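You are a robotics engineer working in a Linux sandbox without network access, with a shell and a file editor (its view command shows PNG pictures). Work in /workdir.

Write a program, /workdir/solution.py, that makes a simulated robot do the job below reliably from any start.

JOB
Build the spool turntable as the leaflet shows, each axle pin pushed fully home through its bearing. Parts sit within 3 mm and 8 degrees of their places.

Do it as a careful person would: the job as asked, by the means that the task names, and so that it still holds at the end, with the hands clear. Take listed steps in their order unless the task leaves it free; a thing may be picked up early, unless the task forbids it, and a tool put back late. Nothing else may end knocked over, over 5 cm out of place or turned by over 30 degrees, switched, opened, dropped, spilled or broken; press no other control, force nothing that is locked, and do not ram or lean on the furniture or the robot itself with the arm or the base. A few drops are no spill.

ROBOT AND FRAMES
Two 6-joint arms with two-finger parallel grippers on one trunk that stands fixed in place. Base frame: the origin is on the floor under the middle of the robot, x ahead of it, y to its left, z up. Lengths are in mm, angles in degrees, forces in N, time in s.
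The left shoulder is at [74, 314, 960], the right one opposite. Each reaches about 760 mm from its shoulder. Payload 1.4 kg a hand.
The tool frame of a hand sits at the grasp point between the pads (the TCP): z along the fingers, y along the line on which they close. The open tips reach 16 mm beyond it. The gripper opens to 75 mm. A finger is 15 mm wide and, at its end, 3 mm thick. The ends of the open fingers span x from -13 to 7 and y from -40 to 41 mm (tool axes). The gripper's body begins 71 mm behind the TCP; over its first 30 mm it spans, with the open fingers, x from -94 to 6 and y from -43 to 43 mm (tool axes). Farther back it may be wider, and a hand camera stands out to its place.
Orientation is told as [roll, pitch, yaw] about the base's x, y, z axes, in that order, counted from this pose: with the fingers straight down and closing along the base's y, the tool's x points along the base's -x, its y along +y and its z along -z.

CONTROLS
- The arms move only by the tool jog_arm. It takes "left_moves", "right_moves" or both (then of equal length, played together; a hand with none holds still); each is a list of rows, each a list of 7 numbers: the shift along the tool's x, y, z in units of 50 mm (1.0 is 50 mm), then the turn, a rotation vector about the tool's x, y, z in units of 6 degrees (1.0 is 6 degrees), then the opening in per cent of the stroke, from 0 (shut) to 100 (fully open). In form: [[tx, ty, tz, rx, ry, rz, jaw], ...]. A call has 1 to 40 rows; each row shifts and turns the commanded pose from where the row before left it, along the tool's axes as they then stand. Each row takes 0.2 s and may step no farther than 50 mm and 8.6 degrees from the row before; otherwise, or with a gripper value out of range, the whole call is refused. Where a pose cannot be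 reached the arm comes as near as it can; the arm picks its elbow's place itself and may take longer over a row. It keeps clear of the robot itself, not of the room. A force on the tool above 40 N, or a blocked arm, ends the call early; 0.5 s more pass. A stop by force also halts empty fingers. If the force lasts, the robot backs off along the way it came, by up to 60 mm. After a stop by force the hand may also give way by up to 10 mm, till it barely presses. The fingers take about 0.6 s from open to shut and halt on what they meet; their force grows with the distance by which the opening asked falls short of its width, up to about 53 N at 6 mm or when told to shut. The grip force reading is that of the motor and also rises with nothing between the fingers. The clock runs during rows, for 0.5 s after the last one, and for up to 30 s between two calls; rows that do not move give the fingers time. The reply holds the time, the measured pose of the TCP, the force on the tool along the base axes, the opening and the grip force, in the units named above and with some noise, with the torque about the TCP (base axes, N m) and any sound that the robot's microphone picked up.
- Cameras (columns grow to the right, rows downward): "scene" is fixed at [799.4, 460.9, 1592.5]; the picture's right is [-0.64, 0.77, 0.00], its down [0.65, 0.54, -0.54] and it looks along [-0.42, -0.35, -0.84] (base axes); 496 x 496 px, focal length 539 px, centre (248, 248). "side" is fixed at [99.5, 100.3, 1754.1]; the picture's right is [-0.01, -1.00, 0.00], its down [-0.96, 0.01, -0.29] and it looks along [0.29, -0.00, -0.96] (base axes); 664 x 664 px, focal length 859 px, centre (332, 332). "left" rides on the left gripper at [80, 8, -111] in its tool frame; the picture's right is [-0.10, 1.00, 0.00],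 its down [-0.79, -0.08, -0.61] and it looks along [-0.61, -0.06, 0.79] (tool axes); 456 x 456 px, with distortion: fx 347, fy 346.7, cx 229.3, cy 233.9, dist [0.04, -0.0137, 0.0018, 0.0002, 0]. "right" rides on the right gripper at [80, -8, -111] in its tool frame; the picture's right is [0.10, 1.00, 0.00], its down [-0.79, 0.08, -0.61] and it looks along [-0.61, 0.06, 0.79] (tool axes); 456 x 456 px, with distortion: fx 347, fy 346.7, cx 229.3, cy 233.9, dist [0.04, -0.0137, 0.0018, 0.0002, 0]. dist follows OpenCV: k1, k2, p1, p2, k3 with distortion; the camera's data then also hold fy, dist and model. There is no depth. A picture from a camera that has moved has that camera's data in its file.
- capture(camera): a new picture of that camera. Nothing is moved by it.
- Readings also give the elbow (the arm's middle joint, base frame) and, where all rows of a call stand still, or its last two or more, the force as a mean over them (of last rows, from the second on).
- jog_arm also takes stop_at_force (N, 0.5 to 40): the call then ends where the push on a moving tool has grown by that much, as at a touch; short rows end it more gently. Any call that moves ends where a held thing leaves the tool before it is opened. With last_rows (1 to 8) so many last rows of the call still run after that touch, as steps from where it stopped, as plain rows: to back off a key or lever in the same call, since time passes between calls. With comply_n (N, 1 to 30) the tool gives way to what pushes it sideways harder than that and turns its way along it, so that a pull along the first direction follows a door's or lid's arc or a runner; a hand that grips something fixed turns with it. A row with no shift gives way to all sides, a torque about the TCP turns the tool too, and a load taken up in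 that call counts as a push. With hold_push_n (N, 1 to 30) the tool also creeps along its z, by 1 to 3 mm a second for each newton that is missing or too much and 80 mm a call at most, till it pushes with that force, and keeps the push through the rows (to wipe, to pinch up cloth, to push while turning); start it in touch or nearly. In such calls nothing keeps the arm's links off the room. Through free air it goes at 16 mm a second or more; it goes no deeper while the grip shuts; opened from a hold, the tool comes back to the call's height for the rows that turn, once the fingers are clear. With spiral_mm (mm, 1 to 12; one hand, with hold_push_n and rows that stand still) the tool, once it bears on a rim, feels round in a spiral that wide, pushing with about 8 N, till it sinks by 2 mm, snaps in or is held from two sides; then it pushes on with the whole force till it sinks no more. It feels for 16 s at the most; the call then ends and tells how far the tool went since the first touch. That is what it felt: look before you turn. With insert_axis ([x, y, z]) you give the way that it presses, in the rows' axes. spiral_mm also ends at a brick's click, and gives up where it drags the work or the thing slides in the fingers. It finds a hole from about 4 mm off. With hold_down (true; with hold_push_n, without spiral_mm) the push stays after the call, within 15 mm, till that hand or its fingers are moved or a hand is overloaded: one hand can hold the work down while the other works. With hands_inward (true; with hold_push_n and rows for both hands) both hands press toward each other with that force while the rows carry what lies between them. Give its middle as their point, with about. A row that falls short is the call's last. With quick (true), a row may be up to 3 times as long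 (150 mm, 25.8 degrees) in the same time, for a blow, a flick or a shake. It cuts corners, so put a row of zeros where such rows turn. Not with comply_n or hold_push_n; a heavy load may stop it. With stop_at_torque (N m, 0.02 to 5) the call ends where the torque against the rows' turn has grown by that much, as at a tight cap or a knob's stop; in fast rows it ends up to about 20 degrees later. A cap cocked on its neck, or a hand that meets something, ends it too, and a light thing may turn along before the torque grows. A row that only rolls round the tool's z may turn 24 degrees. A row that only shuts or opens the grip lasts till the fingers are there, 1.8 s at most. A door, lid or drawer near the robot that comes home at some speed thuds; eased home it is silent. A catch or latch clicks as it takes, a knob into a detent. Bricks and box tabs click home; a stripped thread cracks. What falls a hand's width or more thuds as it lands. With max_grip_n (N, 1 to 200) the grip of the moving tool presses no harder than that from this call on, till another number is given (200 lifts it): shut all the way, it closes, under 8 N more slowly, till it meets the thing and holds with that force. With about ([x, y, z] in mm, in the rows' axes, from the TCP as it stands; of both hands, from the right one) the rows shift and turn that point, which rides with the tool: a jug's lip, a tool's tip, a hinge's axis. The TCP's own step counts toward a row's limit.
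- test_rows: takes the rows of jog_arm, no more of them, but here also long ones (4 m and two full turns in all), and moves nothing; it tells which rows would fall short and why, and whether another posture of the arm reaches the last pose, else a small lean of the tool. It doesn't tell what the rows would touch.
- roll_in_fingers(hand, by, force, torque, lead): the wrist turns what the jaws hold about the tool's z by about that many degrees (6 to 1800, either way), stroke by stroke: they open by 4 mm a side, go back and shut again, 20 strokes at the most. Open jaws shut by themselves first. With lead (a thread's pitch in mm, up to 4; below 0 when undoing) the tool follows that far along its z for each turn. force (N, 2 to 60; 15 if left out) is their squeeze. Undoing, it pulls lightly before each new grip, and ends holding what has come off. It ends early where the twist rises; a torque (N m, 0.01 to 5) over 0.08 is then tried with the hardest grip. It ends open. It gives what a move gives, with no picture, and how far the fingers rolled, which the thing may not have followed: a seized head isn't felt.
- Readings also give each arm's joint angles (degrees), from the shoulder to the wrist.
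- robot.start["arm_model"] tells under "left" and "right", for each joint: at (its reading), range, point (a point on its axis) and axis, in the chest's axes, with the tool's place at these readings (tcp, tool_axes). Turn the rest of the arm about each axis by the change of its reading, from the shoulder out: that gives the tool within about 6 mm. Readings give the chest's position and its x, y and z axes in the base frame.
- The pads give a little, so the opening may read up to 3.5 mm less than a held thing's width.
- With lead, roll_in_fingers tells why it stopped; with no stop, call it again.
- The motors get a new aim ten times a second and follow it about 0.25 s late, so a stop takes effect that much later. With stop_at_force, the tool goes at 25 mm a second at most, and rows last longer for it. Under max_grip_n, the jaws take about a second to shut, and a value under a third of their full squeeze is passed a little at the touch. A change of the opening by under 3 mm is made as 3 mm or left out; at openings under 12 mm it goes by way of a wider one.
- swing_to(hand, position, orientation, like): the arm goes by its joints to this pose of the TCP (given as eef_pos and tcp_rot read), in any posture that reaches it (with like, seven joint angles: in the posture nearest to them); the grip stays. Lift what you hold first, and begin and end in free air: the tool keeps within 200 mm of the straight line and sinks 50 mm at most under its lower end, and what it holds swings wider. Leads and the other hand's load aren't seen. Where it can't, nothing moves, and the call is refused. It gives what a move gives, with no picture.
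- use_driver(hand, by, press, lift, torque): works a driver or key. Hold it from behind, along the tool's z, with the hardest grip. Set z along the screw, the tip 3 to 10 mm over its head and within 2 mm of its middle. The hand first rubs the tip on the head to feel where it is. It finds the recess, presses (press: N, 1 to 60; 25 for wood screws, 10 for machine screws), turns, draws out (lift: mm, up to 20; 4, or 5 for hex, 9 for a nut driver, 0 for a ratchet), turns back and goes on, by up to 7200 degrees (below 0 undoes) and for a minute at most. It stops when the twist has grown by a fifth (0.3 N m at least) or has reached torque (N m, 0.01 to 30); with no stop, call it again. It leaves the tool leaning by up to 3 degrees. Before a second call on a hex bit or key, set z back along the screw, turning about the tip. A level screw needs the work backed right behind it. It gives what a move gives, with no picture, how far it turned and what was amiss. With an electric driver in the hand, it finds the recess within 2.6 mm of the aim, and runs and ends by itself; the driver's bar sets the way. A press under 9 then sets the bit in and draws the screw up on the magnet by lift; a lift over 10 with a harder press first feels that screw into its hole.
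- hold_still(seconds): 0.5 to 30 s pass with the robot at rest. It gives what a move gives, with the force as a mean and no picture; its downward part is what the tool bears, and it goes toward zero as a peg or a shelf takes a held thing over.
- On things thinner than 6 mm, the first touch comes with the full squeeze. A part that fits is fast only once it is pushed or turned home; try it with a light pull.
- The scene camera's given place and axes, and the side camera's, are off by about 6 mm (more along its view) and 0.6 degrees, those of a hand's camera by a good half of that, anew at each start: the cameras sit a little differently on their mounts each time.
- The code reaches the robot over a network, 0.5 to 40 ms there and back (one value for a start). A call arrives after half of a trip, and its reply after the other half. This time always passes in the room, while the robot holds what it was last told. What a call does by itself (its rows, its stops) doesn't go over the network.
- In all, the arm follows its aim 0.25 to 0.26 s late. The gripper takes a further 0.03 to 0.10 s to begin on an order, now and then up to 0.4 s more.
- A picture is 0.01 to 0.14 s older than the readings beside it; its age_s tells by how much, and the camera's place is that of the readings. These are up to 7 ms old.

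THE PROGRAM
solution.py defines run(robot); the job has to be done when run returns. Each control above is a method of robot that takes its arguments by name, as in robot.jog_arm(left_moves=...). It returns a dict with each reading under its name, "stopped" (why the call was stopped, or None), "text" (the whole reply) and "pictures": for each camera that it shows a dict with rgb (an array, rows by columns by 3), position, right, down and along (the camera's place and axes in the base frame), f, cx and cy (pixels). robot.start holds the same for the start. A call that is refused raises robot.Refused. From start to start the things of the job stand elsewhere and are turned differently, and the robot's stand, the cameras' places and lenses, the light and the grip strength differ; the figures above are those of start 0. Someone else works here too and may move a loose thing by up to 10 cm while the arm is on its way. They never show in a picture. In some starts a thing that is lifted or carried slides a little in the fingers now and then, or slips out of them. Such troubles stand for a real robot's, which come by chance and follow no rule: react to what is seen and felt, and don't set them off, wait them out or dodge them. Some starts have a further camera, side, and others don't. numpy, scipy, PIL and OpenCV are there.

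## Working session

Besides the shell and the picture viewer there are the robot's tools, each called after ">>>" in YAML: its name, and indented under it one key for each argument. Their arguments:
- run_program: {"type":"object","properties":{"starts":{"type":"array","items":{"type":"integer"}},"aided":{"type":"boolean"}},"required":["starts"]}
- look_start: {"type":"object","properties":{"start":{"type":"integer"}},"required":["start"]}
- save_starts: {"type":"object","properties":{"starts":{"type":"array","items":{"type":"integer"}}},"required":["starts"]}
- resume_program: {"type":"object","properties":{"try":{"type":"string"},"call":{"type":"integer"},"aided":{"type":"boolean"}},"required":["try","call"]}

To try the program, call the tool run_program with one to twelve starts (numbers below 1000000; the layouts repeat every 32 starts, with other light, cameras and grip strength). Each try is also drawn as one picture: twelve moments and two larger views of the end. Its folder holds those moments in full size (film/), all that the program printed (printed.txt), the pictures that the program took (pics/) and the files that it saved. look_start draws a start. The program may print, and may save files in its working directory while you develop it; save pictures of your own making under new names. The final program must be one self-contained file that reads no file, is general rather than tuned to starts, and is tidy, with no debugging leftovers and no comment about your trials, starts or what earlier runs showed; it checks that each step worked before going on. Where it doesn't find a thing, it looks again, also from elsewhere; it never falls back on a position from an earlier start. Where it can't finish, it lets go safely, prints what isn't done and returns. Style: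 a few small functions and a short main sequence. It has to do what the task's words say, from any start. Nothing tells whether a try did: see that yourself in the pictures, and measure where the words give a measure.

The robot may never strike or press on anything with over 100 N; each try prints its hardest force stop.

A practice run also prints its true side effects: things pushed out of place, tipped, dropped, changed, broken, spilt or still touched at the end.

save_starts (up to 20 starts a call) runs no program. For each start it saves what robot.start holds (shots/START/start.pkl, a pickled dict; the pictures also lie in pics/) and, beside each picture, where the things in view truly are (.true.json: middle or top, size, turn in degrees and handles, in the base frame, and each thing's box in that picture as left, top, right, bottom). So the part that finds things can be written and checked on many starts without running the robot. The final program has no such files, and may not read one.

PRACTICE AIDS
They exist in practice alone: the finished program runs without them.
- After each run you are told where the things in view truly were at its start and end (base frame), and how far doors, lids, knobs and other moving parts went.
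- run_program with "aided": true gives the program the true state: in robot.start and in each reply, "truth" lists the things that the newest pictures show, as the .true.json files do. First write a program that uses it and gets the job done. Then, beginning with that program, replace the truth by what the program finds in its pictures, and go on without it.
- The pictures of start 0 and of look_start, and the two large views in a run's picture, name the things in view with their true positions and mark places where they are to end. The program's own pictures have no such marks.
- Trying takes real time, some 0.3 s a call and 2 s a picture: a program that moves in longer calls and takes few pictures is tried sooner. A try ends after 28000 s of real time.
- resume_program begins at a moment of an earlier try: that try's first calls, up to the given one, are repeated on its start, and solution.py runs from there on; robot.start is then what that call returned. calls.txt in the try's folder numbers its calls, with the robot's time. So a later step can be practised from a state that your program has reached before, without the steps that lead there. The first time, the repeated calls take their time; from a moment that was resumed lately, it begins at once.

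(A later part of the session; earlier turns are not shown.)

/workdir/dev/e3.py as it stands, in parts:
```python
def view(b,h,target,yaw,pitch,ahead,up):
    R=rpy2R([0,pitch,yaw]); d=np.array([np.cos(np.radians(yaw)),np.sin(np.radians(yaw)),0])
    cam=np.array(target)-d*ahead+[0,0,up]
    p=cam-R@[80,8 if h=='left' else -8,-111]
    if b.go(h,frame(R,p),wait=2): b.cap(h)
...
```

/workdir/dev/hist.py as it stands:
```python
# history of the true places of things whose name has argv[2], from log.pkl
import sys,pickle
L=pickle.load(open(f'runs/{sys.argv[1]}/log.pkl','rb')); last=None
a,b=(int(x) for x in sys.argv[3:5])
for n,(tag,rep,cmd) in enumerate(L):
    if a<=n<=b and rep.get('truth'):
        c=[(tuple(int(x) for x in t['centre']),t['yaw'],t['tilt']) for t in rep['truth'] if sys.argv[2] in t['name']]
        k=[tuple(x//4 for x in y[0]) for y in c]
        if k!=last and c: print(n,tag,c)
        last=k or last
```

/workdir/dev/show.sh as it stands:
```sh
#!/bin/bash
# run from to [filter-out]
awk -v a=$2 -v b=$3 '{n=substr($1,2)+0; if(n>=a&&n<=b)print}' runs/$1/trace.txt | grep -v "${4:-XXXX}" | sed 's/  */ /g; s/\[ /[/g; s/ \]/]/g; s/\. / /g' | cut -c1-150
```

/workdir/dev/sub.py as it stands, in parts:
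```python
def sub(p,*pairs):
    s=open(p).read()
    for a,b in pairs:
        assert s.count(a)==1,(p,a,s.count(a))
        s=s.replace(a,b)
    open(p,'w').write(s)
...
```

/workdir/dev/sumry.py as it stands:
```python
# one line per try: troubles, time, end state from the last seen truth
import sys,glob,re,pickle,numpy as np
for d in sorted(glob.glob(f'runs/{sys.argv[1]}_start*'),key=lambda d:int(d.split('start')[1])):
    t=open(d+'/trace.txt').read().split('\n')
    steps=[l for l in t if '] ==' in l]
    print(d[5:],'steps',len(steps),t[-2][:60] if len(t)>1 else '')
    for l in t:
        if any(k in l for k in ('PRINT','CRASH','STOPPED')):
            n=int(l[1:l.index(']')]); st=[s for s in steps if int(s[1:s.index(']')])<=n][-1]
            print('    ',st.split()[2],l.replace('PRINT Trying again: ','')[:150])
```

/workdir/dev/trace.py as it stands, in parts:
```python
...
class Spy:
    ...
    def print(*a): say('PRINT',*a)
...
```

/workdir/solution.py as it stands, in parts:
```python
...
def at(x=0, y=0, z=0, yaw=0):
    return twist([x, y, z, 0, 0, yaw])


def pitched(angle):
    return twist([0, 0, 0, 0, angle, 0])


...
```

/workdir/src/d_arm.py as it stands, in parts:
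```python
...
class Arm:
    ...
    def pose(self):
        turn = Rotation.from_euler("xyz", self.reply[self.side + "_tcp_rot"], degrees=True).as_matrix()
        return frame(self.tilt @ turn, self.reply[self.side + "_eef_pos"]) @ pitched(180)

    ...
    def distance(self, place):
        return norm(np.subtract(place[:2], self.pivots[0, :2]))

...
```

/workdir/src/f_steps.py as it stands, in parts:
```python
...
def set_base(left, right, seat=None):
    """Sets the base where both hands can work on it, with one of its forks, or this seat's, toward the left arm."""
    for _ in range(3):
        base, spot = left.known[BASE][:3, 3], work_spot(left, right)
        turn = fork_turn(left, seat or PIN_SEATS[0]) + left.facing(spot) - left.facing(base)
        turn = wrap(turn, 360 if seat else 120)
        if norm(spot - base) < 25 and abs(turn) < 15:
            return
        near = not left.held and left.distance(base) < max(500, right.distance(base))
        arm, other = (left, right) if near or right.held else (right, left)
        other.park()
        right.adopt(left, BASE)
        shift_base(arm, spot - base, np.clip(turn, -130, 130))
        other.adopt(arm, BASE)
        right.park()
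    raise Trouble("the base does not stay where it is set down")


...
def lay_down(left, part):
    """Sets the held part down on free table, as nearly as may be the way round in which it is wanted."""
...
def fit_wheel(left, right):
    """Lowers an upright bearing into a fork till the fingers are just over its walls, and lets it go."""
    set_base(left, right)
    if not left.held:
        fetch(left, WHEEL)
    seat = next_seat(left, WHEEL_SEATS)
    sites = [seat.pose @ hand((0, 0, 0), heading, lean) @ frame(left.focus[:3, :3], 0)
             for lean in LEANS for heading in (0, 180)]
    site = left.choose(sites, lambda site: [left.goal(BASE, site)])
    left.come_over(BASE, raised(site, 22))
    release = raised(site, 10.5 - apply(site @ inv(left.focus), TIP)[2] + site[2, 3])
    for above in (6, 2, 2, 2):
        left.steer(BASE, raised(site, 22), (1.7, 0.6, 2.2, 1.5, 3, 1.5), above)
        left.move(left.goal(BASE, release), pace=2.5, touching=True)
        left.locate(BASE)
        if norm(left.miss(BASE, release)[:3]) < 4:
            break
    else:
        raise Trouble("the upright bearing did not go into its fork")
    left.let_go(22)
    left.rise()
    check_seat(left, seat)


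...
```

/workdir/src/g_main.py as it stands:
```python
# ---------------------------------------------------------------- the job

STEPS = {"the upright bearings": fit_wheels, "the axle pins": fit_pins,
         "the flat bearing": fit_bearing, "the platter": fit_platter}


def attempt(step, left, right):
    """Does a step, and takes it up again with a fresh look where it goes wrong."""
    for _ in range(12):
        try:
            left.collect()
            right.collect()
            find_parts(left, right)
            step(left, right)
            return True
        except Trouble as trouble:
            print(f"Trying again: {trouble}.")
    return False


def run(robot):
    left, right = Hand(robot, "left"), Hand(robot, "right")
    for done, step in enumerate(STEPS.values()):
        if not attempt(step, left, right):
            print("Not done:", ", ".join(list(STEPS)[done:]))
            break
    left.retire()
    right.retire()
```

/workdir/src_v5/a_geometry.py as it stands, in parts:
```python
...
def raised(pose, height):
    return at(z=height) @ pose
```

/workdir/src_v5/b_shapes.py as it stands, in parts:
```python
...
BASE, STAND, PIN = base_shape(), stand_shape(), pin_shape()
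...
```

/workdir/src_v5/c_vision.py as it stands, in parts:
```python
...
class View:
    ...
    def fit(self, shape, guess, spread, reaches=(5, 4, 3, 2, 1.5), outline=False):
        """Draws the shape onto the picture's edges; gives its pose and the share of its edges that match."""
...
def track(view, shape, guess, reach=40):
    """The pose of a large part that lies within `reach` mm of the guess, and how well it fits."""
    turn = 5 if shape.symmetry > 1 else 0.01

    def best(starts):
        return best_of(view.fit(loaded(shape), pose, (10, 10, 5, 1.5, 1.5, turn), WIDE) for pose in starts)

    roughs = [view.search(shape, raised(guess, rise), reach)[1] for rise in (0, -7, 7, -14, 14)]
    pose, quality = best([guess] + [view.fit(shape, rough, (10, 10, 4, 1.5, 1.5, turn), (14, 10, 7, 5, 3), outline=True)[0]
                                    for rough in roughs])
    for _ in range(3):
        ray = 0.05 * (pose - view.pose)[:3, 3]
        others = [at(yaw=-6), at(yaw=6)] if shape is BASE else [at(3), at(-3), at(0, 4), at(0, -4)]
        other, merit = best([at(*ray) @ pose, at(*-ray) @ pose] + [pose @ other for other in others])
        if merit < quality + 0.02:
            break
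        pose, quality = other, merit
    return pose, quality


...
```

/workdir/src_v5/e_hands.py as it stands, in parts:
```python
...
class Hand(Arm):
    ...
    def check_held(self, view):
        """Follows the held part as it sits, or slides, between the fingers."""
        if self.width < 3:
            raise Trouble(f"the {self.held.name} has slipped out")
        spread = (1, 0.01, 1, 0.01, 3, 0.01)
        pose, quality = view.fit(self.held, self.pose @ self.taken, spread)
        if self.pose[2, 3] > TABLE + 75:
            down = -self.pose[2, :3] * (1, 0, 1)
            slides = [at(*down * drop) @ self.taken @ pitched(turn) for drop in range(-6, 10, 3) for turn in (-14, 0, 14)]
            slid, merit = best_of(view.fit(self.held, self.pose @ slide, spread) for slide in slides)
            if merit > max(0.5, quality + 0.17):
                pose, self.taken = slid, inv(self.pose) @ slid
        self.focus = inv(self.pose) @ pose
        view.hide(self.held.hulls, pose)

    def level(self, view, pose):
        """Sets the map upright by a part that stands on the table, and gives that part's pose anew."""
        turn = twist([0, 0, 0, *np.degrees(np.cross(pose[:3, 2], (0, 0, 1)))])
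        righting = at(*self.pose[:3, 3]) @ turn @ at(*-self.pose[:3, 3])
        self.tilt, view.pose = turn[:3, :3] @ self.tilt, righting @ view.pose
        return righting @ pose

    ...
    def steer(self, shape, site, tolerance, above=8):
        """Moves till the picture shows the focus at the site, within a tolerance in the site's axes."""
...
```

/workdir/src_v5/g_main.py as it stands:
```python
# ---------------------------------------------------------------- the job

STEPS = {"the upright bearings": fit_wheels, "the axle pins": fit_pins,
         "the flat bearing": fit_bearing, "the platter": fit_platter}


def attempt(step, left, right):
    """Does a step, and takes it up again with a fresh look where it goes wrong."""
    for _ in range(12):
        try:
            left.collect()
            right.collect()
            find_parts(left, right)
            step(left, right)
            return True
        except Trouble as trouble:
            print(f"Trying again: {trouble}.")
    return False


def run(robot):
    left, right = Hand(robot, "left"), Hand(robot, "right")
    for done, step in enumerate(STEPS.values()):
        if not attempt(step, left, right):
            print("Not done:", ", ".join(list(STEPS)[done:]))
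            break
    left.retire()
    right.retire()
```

>>> run_program:
  starts: [3562,3552,3553,3555,3558,3560]
  aided: true

```text
start 3562: the program ran to its end; ended at 868 s after 404 calls; force stops 0; side effects: none; picture: runs/028_start3562/film.png
truly, at the start (base frame, mm): teal turntable base middle [575.0, -143.0, 748.0], turned -94.0 degrees; skate bearing middle [589.0, 179.0, 750.0], turned -167.0 degrees; yellow axle pin middle [435.0, 160.0, 745.0], turned -113.0 degrees; skate bearing middle [573.0, 136.0, 750.0], turned -168.0 degrees; yellow axle pin middle [417.0, 118.0, 745.0], turned -113.0 degrees; skate bearing middle [556.0, 93.0, 750.0], turned -168.0 degrees; yellow axle pin middle [399.0, 75.0, 745.0], turned -113.0 degrees; skate bearing middle [541.0, 52.0, 751.0], turned -111.0 degrees; orange spool platter middle [502.0, -337.0, 746.0], turned -105.0 degrees; knurled collar middle [450.0, 650.0, 736.0], turned -90.0 degrees; blue silicone sock middle [520.0, 600.0, 744.0], turned -90.0 degrees; red scrap tray middle [560.0, 470.0, 741.0], turned -90.0 degrees; orange cooling duct middle [610.0, 610.0, 748.0], turned -90.0 degrees; pin board middle [417.0, 118.0, 736.0], turned -113.0 degrees; bearing stand middle [565.0, 116.0, 741.0], turned -111.0 degrees; winder leaflet middle [781.0, -290.0, 863.0], turned 90.0 degrees
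truly, at the end (base frame, mm): teal turntable base middle [448.0, -52.0, 748.0], turned 170.0 degrees; skate bearing middle [439.0, -97.0, 747.0], turned 160.0 degrees; yellow axle pin middle [438.0, -104.0, 747.0], turned -5.0 degrees; skate bearing middle [412.0, -22.0, 746.0], turned -130.0 degrees; yellow axle pin middle [407.0, -17.0, 746.0], turned -130.0 degrees; skate bearing middle [491.0, -37.0, 746.0], turned 110.0 degrees; yellow axle pin middle [497.0, -35.0, 746.0], turned 109.0 degrees; skate bearing middle [447.0, -52.0, 761.0], turned -128.0 degrees; orange spool platter middle [448.0, -51.0, 774.0], turned -48.0 degrees; pin board middle [417.0, 120.0, 736.0], turned -113.0 degrees; red scrap tray middle [560.0, 470.0, 741.0], turned -90.0 degrees; knurled collar middle [450.0, 650.0, 736.0], turned -90.0 degrees; blue silicone sock middle [520.0, 600.0, 744.0], turned -90.0 degrees

start 3552: the program ran to its end; ended at 789 s after 376 calls; force stops 0; side effects: none; picture: runs/028_start3552/film.png
truly, at the start (base frame, mm): teal turntable base middle [433.0, 41.0, 748.0], turned 139.0 degrees; skate bearing middle [495.0, 321.0, 750.0], turned -142.0 degrees; yellow axle pin middle [364.0, 288.0, 745.0], turned -74.0 degrees; skate bearing middle [498.0, 275.0, 750.0], turned -143.0 degrees; yellow axle pin middle [377.0, 243.0, 745.0], turned -74.0 degrees; skate bearing middle [501.0, 229.0, 750.0], turned -143.0 degrees; yellow axle pin middle [389.0, 199.0, 745.0], turned -74.0 degrees; skate bearing middle [503.0, 186.0, 751.0], turned -87.0 degrees; orange spool platter middle [535.0, -220.0, 746.0], turned 80.0 degrees; pin board middle [376.0, 243.0, 736.0], turned -74.0 degrees; bearing stand middle [499.0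, 253.0, 741.0], turned -87.0 degrees; winder leaflet middle [731.0, -190.0, 863.0], turned 90.0 degrees
truly, at the end (base frame, mm): teal turntable base middle [432.0, 47.0, 748.0], turned 52.0 degrees; yellow axle pin middle [425.0, -5.0, 747.0], turned -9.0 degrees; skate bearing middle [396.0, 75.0, 746.0], turned 52.0 degrees; yellow axle pin middle [389.0, 79.0, 746.0], turned -126.0 degrees; skate bearing middle [475.0, 65.0, 746.0], turned 113.0 degrees; yellow axle pin middle [481.0, 68.0, 746.0], turned 112.0 degrees; skate bearing middle [432.0, 48.0, 761.0], turned -108.0 degrees; orange spool platter middle [432.0, 48.0, 774.0], turned 123.0 degrees; pin board middle [376.0, 243.0, 736.0], turned -74.0 degrees; bearing stand middle [500.0, 254.0, 741.0], turned -86.0 degrees; red scrap tray middle [510.0, 570.0, 741.0], turned -90.0 degrees; blue silicone sock middle [470.0, 700.0, 744.0], turned -90.0 degrees

start 3553: the program ran to its end; ended at 801 s after 382 calls; force stops 0; side effects: none; picture: runs/028_start3553/film.png
truly, at the start (base frame, mm): teal turntable base middle [486.0, -54.0, 748.0], turned -96.0 degrees; skate bearing middle [573.0, 239.0, 750.0], turned -155.0 degrees; yellow axle pin middle [443.0, 211.0, 745.0], turned -107.0 degrees; skate bearing middle [566.0, 194.0, 750.0], turned -155.0 degrees; yellow axle pin middle [429.0, 167.0, 745.0], turned -107.0 degrees; skate bearing middle [560.0, 149.0, 750.0], turned -156.0 degrees; yellow axle pin middle [416.0, 123.0, 745.0], turned -107.0 degrees; skate bearing middle [553.0, 105.0, 751.0], turned -99.0 degrees; orange spool platter middle [464.0, -256.0, 746.0], turned -81.0 degrees; red scrap tray middle [510.0, 520.0, 741.0], turned -90.0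 degrees; knurled collar middle [400.0, 700.0, 736.0], turned -90.0 degrees; blue silicone sock middle [470.0, 650.0, 744.0], turned -90.0 degrees; pin board middle [429.0, 167.0, 736.0], turned -107.0 degrees
truly, at the end (base frame, mm): teal turntable base middle [417.0, -11.0, 748.0], turned 172.0 degrees; skate bearing middle [411.0, -57.0, 746.0], turned 171.0 degrees; yellow axle pin middle [410.0, -64.0, 746.0], turned -10.0 degrees; skate bearing middle [381.0, 17.0, 746.0], turned 52.0 degrees; yellow axle pin middle [376.0, 21.0, 747.0], turned -128.0 degrees; skate bearing middle [460.0, 6.0, 747.0], turned 122.0 degrees; yellow axle pin middle [466.0, 10.0, 746.0], turned 117.0 degrees; skate bearing middle [417.0, -11.0, 761.0], turned -118.0 degrees; orange spool platter middle [417.0, -11.0, 774.0], turned -40.0 degrees; pin board middle [429.0, 167.0, 736.0], turned -107.0 degrees; red scrap tray middle [510.0, 520.0, 741.0], turned -90.0 degrees; bearing stand middle [562.0, 173.0, 741.0], turned -99.0 degrees

start 3555: the program ran to its end; ended at 692 s after 329 calls; force stops 0; side effects: none; picture: runs/028_start3555/film.png
truly, at the start (base frame, mm): teal turntable base middle [378.0, 39.0, 748.0], turned 131.0 degrees; skate bearing middle [512.0, 267.0, 750.0], turned -131.0 degrees; yellow axle pin middle [383.0, 294.0, 745.0], turned -72.0 degrees; skate bearing middle [524.0, 222.0, 750.0], turned -131.0 degrees; yellow axle pin middle [398.0, 250.0, 745.0], turned -72.0 degrees; skate bearing middle [536.0, 178.0, 750.0], turned -132.0 degrees; yellow axle pin middle [412.0, 207.0, 745.0], turned -72.0 degrees; skate bearing middle [547.0, 135.0, 751.0], turned -75.0 degrees; orange spool platter middle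 [486.0, -201.0, 746.0], turned 19.0 degrees; pin board middle [397.0, 250.0, 736.0], turned -72.0 degrees; bearing stand middle [530.0, 201.0, 741.0], turned -75.0 degrees; turntable leaflet middle [729.0, 235.0, 863.0], turned -90.0 degrees; red scrap tray middle [510.0, 570.0, 741.0], turned -90.0 degrees
truly, at the end (base frame, mm): teal turntable base middle [437.0, 31.0, 748.0], turned 55.0 degrees; skate bearing middle [433.0, -15.0, 746.0], turned 174.0 degrees; yellow axle pin middle [432.0, -23.0, 746.0], turned -7.0 degrees; skate bearing middle [400.0, 57.0, 746.0], turned 55.0 degrees; yellow axle pin middle [394.0, 61.0, 747.0], turned -126.0 degrees; skate bearing middle [479.0, 50.0, 746.0], turned -66.0 degrees; yellow axle pin middle [485.0, 54.0, 747.0], turned 117.0 degrees; skate bearing middle [437.0, 31.0, 761.0], turned -92.0 degrees; orange spool platter middle [437.0, 31.0, 774.0], turned 65.0 degrees; pin board middle [397.0, 250.0, 736.0], turned -72.0 degrees; red scrap tray middle [510.0, 570.0, 741.0], turned -90.0 degrees; bearing stand middle [528.0, 202.0, 741.0], turned -76.0 degrees

start 3558: the program ran to its end; ended at 714 s after 337 calls; force stops 0; side effects: none; picture: runs/028_start3558/film.png
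truly, at the start (base frame, mm): teal turntable base middle [518.0, -22.0, 748.0], turned 18.0 degrees; skate bearing middle [544.0, 309.0, 750.0], turned -151.0 degrees; yellow axle pin middle [357.0, 177.0, 745.0], turned -73.0 degrees; skate bearing middle [540.0, 263.0, 750.0], turned -151.0 degrees; yellow axle pin middle [370.0, 133.0, 745.0], turned -73.0 degrees; skate bearing middle [536.0, 217.0, 750.0], turned -152.0 degrees; yellow axle pin middle [383.0, 89.0, 745.0], turned -73.0 degrees; skate bearing middle [532.0, 173.0, 751.0], turned -95.0 degrees; orange spool platter middle [472.0, -254.0, 746.0], turned -52.0 degrees; red scrap tray middle [510.0, 570.0, 741.0], turned -90.0 degrees; blue silicone sock middle [470.0, 700.0, 744.0], turned -90.0 degrees; knurled collar middle [400.0, 750.0, 736.0], turned -90.0 degrees; pin board middle [370.0, 133.0, 736.0], turned -73.0 degrees; bearing stand middle [538.0, 241.0, 741.0], turned -95.0 degrees
truly, at the end (base frame, mm): teal turntable base middle [411.0, -34.0, 748.0], turned -74.0 degrees; skate bearing middle [378.0, -2.0, 747.0], turned -134.0 degrees; yellow axle pin middle [397.0, -85.0, 747.0], turned -15.0 degrees; skate bearing middle [400.0, -78.0, 747.0], turned 165.0 degrees; yellow axle pin middle [372.0, 3.0, 747.0], turned -134.0 degrees; skate bearing middle [454.0, -21.0, 746.0], turned -74.0 degrees; yellow axle pin middle [462.0, -18.0, 747.0], turned 107.0 degrees; skate bearing middle [410.0, -33.0, 761.0], turned -125.0 degrees; orange spool platter middle [410.0, -33.0, 774.0], turned -4.0 degrees; pin board middle [370.0, 133.0, 736.0], turned -73.0 degrees; bearing stand middle [538.0, 242.0, 741.0], turned -95.0 degrees; red scrap tray middle [510.0, 570.0, 741.0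], turned -90.0 degrees

start 3560: the program ran to its end; ended at 821 s after 391 calls; force stops 0; side effects: none; picture: runs/028_start3560/film.png
truly, at the start (base frame, mm): teal turntable base middle [510.0, 8.0, 748.0], turned 166.0 degrees; skate bearing middle [567.0, 315.0, 750.0], turned -156.0 degrees; yellow axle pin middle [416.0, 319.0, 745.0], turned -64.0 degrees; skate bearing middle [559.0, 269.0, 750.0], turned -156.0 degrees; yellow axle pin middle [436.0, 278.0, 745.0], turned -64.0 degrees; skate bearing middle [551.0, 224.0, 750.0], turned -157.0 degrees; yellow axle pin middle [457.0, 236.0, 745.0], turned -64.0 degrees; skate bearing middle [543.0, 181.0, 751.0], turned -100.0 degrees; orange spool platter middle [520.0, -257.0, 746.0], turned 163.0 degrees; red scrap tray middle [510.0, 570.0, 741.0], turned -90.0 degrees; pin board middle [436.0, 278.0, 736.0], turned -64.0 degrees; blue silicone sock middle [470.0, 700.0, 744.0], turned -90.0 degrees; winder leaflet middle [731.0, -190.0, 863.0], turned 90.0 degrees; bearing stand middle [555.0, 248.0, 741.0], turned -100.0 degrees
truly, at the end (base frame, mm): teal turntable base middle [429.0, 38.0, 748.0], turned 53.0 degrees; skate bearing middle [393.0, 66.0, 746.0], turned -127.0 degrees; yellow axle pin middle [422.0, -15.0, 746.0], turned -10.0 degrees; skate bearing middle [424.0, -7.0, 746.0], turned 173.0 degrees; yellow axle pin middle [387.0, 70.0, 746.0], turned -127.0 degrees; skate bearing middle [472.0, 56.0, 746.0], turned -69.0 degrees; yellow axle pin middle [479.0, 59.0, 746.0], turned 113.0 degrees; skate bearing middle [429.0, 38.0, 761.0], turned -123.0 degrees; orange spool platter middle [429.0, 38.0, 774.0], turned -155.0 degrees; pin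 board middle [436.0, 278.0, 736.0], turned -64.0 degrees; red scrap tray middle [510.0, 570.0, 741.0], turned -90.0 degrees; bearing stand middle [554.0, 248.0, 741.0], turned -100.0 degrees
```

```bash
cd /workdir && python3 dev/sumry.py 028 | cut -c1-110; for d in runs/028_start*; do r=${d#runs/}; n=$(grep INJECT $d/trace.txt | sed 's/\[\([0-9]*\)\].*/\1/'); echo $r; python3 dev/hist.py $r platter $n $((n+1)) | head -1; python3 dev/hist.py $r teal $n $((n+1)) | head -1; ./dev/show.sh $r $n $((n+12)) "nudge" | grep "track platter\|discover" | head -3; done
```

```text
028_start3552 steps 4 [376] END 789.3
     fit_platter [329] injected drop.
     fit_platter [334] the platter is not where it was.
028_start3553 steps 4 [382] END 801.0
     fit_wheels [86] the upright bearing did not go into its fork.
     fit_platter [337] injected drop.
     fit_platter [342] the platter is not where it was.
028_start3555 steps 4 [329] END 692.2
     fit_platter [283] injected drop.
     fit_platter [288] the platter is not where it was.
028_start3558 steps 4 [337] END 714.2
     fit_platter [286] injected drop.
     fit_platter [291] the platter is not where it was.
028_start3560 steps 4 [391] END 821.0
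     fit_platter [324] the platter is not where it was.
     fit_platter [342] injected drop.
     fit_platter [347] the platter is not where it was.
028_start3562 steps 4 [404] END 867.6
     fit_platter [356] injected drop.
     fit_platter [361] the platter is not where it was.
028_start3552
329 jog_arm [((463, -27, 764), 107.0, 15)]
329 jog_arm [((432, 47, 748), 53.0, 0)]
[334] track platter q0.03 [496 -253.2 735.3 0.1 0 0.4] moved [-39.6 -34.4 -0.1 0.1 0 -0.]
[337] discover platter [455.3 -13.1 750.4 13.1 9 -0.4]
[341] track platter q0.74 [470.1 -33.7 740.5 0.7 0.3 -1.5] moved [-25.6 38.5 3.3 0.5 0.2 0.]
028_start3553
337 jog_arm [((476, -49, 765), -54.0, 16)]
337 jog_arm [((417, -11, 748), 172.0, 0)]
[342] track platter q0.00 [463.1 -253.7 729.8 0 0 2.3] moved [-0.3 2.2 0.3 0 0 -0.]
[345] discover platter [475.5 -50.7 746.2 8.8 13.6 -0.1]
[349] track platter q0.80 [498.1 -61.9 735.6 0.1 0.9 -1.2] moved [-35 26.2 -30 0 0.8 0.]
028_start3555
283 jog_arm [((486, -11, 766), 51.0, 17)]
283 jog_arm [((437, 31, 748), 55.0, 0)]
[288] track platter q0.05 [491 -195.3 735.2 0 -0.2 0.4] moved [4.6 1 2.4 0 -0.2 -0.]
[291] discover platter [483 -2.2 751.4 11.2 12.5 0.4]
[295] track platter q0.71 [503.2 -19.5 736.6 0.5 0.6 -0.8] moved [-33.9 30.3 -20.2 0.4 0.4 0.]
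028_start3558
286 jog_arm [((444, -94, 765), -17.0, 16)]
286 jog_arm [((411, -34, 748), -74.0, 0)]
[291] track platter q0.01 [434.6 -289.2 747.9 0.1 0 -0.3] moved [-38.1 -39 13.7 0.1 0 0.]
[294] discover platter None
[296] discover platter None
028_start3560
342 jog_arm [((462, -23, 765), -168.0, 16)]
342 jog_arm [((430, 38, 748), 53.0, 0)]
[347] track platter q0.06 [482 -209.5 747.1 -0 -0 -0.3] moved [-36.7 -38.4 14.5 -0 -0 -0.]
[350] discover platter [459.9 -16 748 12.9 9.6 -0.3]
[354] track platter q0.72 [472.9 -33.4 735.1 0.5 0.6 -1.4] moved [-29.8 40 -3.1 0.4 0.5 0.]
028_start3562
356 jog_arm [((486, -111, 765), -64.0, 16)]
356 jog_arm [((448, -53, 748), 170.0, 0)]
[361] track platter q0.01 [501.9 -335.7 730.4 -0 0 1.] moved [-0.2 -0.2 0.1 -0 0 -0.]
[364] discover platter [487.6 -108.7 749.7 12.9 9.4 1.9]
[368] track platter q0.70 [502.6 -129.7 735.1 0.4 0.9 0.9] moved [-25.6 33.1 -31.3 0.2 0.8 -0.]
```

```bash
cd /workdir; ./dev/show.sh 028_start3553 58 100 "nudge\|track" | grep -v "held" | head -40; ./dev/show.sh 028_start3553 58 86 "nudge\|track" | grep held | head -5;  python3 dev/hist.py 028_start3553 skate 62 70 | cut -c1-150
```

```text
[67] miss [0 -0.6 -1.5 -0.1 0.2 -0.5]
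[67] steered [0 -0.6 -1.5 -0.1 0.2 -0.5] lean 20 j3 65
[69] miss [2 0.1 3.9 0.1 -0.5 1.]
[74] miss [0.2 0.3 1.3 -0.4 -0.5 0.1]
[74] steered [0.2 0.3 1.3 -0.4 -0.5 0.1] lean 20 j3 65
[76] miss [3.5 3.8 10.1 0.9 -0.8 0.]
[78] miss [-1.1 -0.2 0.3 -0.2 0.3 0.2]
[78] steered [-1.1 -0.2 0.3 -0.2 0.3 0.2] lean 20 j3 64
[80] miss [2.5 2.4 10.2 0.5 -0.4 -0.]
[84] miss [0.4 0.2 0.2 -0.2 0 0.7]
[84] steered [0.4 0.2 0.2 -0.2 0 0.7] lean 20 j3 64
[86] miss [3.4 2.3 10.2 0.6 -0.9 0.1]
[86] PRINT Trying again: the upright bearing did not go into its fork.
[87] grip left 0 -> 6.2 51.2
[59] held upright bearing q0.79/0.79 [-2.1 0 -18.4 0 19.7 -0.] w 6.2
[67] held upright bearing q0.76/0.76 [-2 0 -18.4 0 19.7 -0.] w 6.2
[69] held upright bearing q0.75/0.75 [-2 0 -18.3 -0 19.7 -0.] w 6.2
[71] held upright bearing q0.91/0.91 [-2.2 0 -18.3 0 19.7 -0.] w 6.2
[74] held upright bearing q0.85/0.85 [-2.1 0 -18.3 0 19.7 -0.] w 6.2
62 jog_arm [((573, 239, 750), 180.0, 90), ((478, 3, 766), -135.0, 90), ((400, 13, 747), -127.0, 90), ((553, 105, 751), -99.0, 0)]
63 jog_arm [((573, 239, 750), 180.0, 90), ((478, 3, 770), -17.0, 90), ((400, 13, 747), -127.0, 90), ((553, 105, 751), -99.0, 0)]
65 jog_arm [((573, 239, 750), 180.0, 90), ((481, 1, 772), -30.0, 90), ((400, 13, 747), -127.0, 90), ((553, 105, 751), -99.0, 0)]
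66 jog_arm [((573, 239, 750), 180.0, 90), ((480, 2, 767), -4.0, 90), ((400, 13, 747), -127.0, 90), ((553, 105, 751), -99.0, 0)]
68 jog_arm [((573, 239, 750), 180.0, 90), ((483, 0, 759), -48.0, 90), ((403, 13, 747), -128.0, 90), ((553, 105, 751), -99.0, 0)]
70 jog_arm [((573, 239, 750), 180.0, 90), ((482, 4, 770), -100.0, 90), ((403, 14, 747), -128.0, 90), ((553, 105, 751), -99.0, 0)]
```

```bash
cd /workdir && python3 - <<'E'
exec(open('dev/sub.py').read())
sub('src/f_steps.py',
('''    for above in (6, 2, 2, 2):
        left.steer(BASE, raised(site, 22), (1.7, 0.6, 2.2, 1.5, 3, 1.5), above)
''','''    for above in (6, 10, 14):
        left.steer(BASE, raised(site, 22), (1.7, 0.6, 2.2, 1.5, 3, 1.5), above)
'''),
('''        near = not left.held and left.distance(base) < max(500, right.distance(base))
        arm, other = (left, right) if near or right.held else (right, left)
''','''        arm, other = sorted((left, right), key=lambda arm: max(arm.distance(base), 500) + 70 * bool(arm.held))
        if arm.held:
            lay_down(arm, arm.held)
'''))
sub('src/e_hands.py',
('''        """Sets the map upright by a part that stands on the table, and gives that part's pose anew."""
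''','''        """Sets the map upright by a part that stands on the table, and gives that part's pose anew."""
        if pose[2, 2] < 0.982:    # the part itself leans
            return pose
'''))
sub('src/g_main.py',('except Trouble as trouble:','except (Trouble, left.robot.Refused) as trouble:'))
E
cat src/[a-g]_*.py > /tmp/s.py; awk 'length>120{print FILENAME":"FNR": "length}' src/*.py; python3 -m pyflakes /tmp/s.py 2>&1 | head; python3 - <<'E'
import re,ast
s=open('/tmp/s.py').read()
names=[n.name for n in ast.walk(ast.parse(s)) if isinstance(n,(ast.FunctionDef,ast.ClassDef))]+re.findall(r'^([A-Z_]+) =',s,re.M)
print([n for n in names if len(re.findall(r'\b'+n+r'\b',s))<2])
E
grep -n "level(" src/*.py | cut -c1-140; grep -h "discover" runs/02[5-8]*/trace.txt | grep -v None | sed 's/.*discover \([a-z ]*\) \[/\1|/; s/\]//' | awk -F'|' '{split($2,a," "); t=sqrt(a[4]^2+a[5]^2); if(t>7) print $1,t}' | tr '\n' ';'
```

```text
src/c_vision.py:137: 123
src/e_hands.py:47: 122
python3.13: No module named pyflakes
['run']
src/e_hands.py:54:    def level(self, view, pose):
src/e_hands.py:71:        self.known[shape] = self.level(view, pose) if standing else pose
src/e_hands.py:85:                    self.note(shape, self.level(view, pose))
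src/f_steps.py:110:                left.known[shape] = left.level(view, pose)
platter 15.8937;platter 16.1988;platter 16.7836;platter 18.0314;platter 16.0801;platter 15.9615;
```

```bash
cd /workdir && python3 - <<'E'
exec(open('dev/sub.py').read())
sub('src/c_vision.py',
('''    pose, quality = best([guess] + [view.fit(shape, rough, (10, 10, 4, 1.5, 1.5, turn), (14, 10, 7, 5, 3), outline=True)[0]
                                    for rough in roughs])
''','''    roughs = [view.fit(shape, pose, (10, 10, 4, 1.5, 1.5, turn), (14, 10, 7, 5, 3), outline=True)[0] for pose in roughs]
    pose, quality = best([guess, *roughs])
'''))
sub('src/e_hands.py',
('''            slides = [at(*down * drop) @ self.taken @ pitched(turn) for drop in range(-6, 10, 3) for turn in (-14, 0, 14)]
''','''            slides = [at(*down * drop) @ self.taken @ pitched(turn)
                      for drop, turn in product(range(-6, 10, 3), (-14, 0, 14))]
'''))
E
awk 'length>120{print FILENAME":"FNR": "length}' src/*.py; cat src/[a-g]_*.py > solution.py; python3 -c "
import runpy; runpy.run_path('solution.py')"; wc solution.py; cp -r src src_v6
```

```text
 1298  7795 61342 solution.py
```

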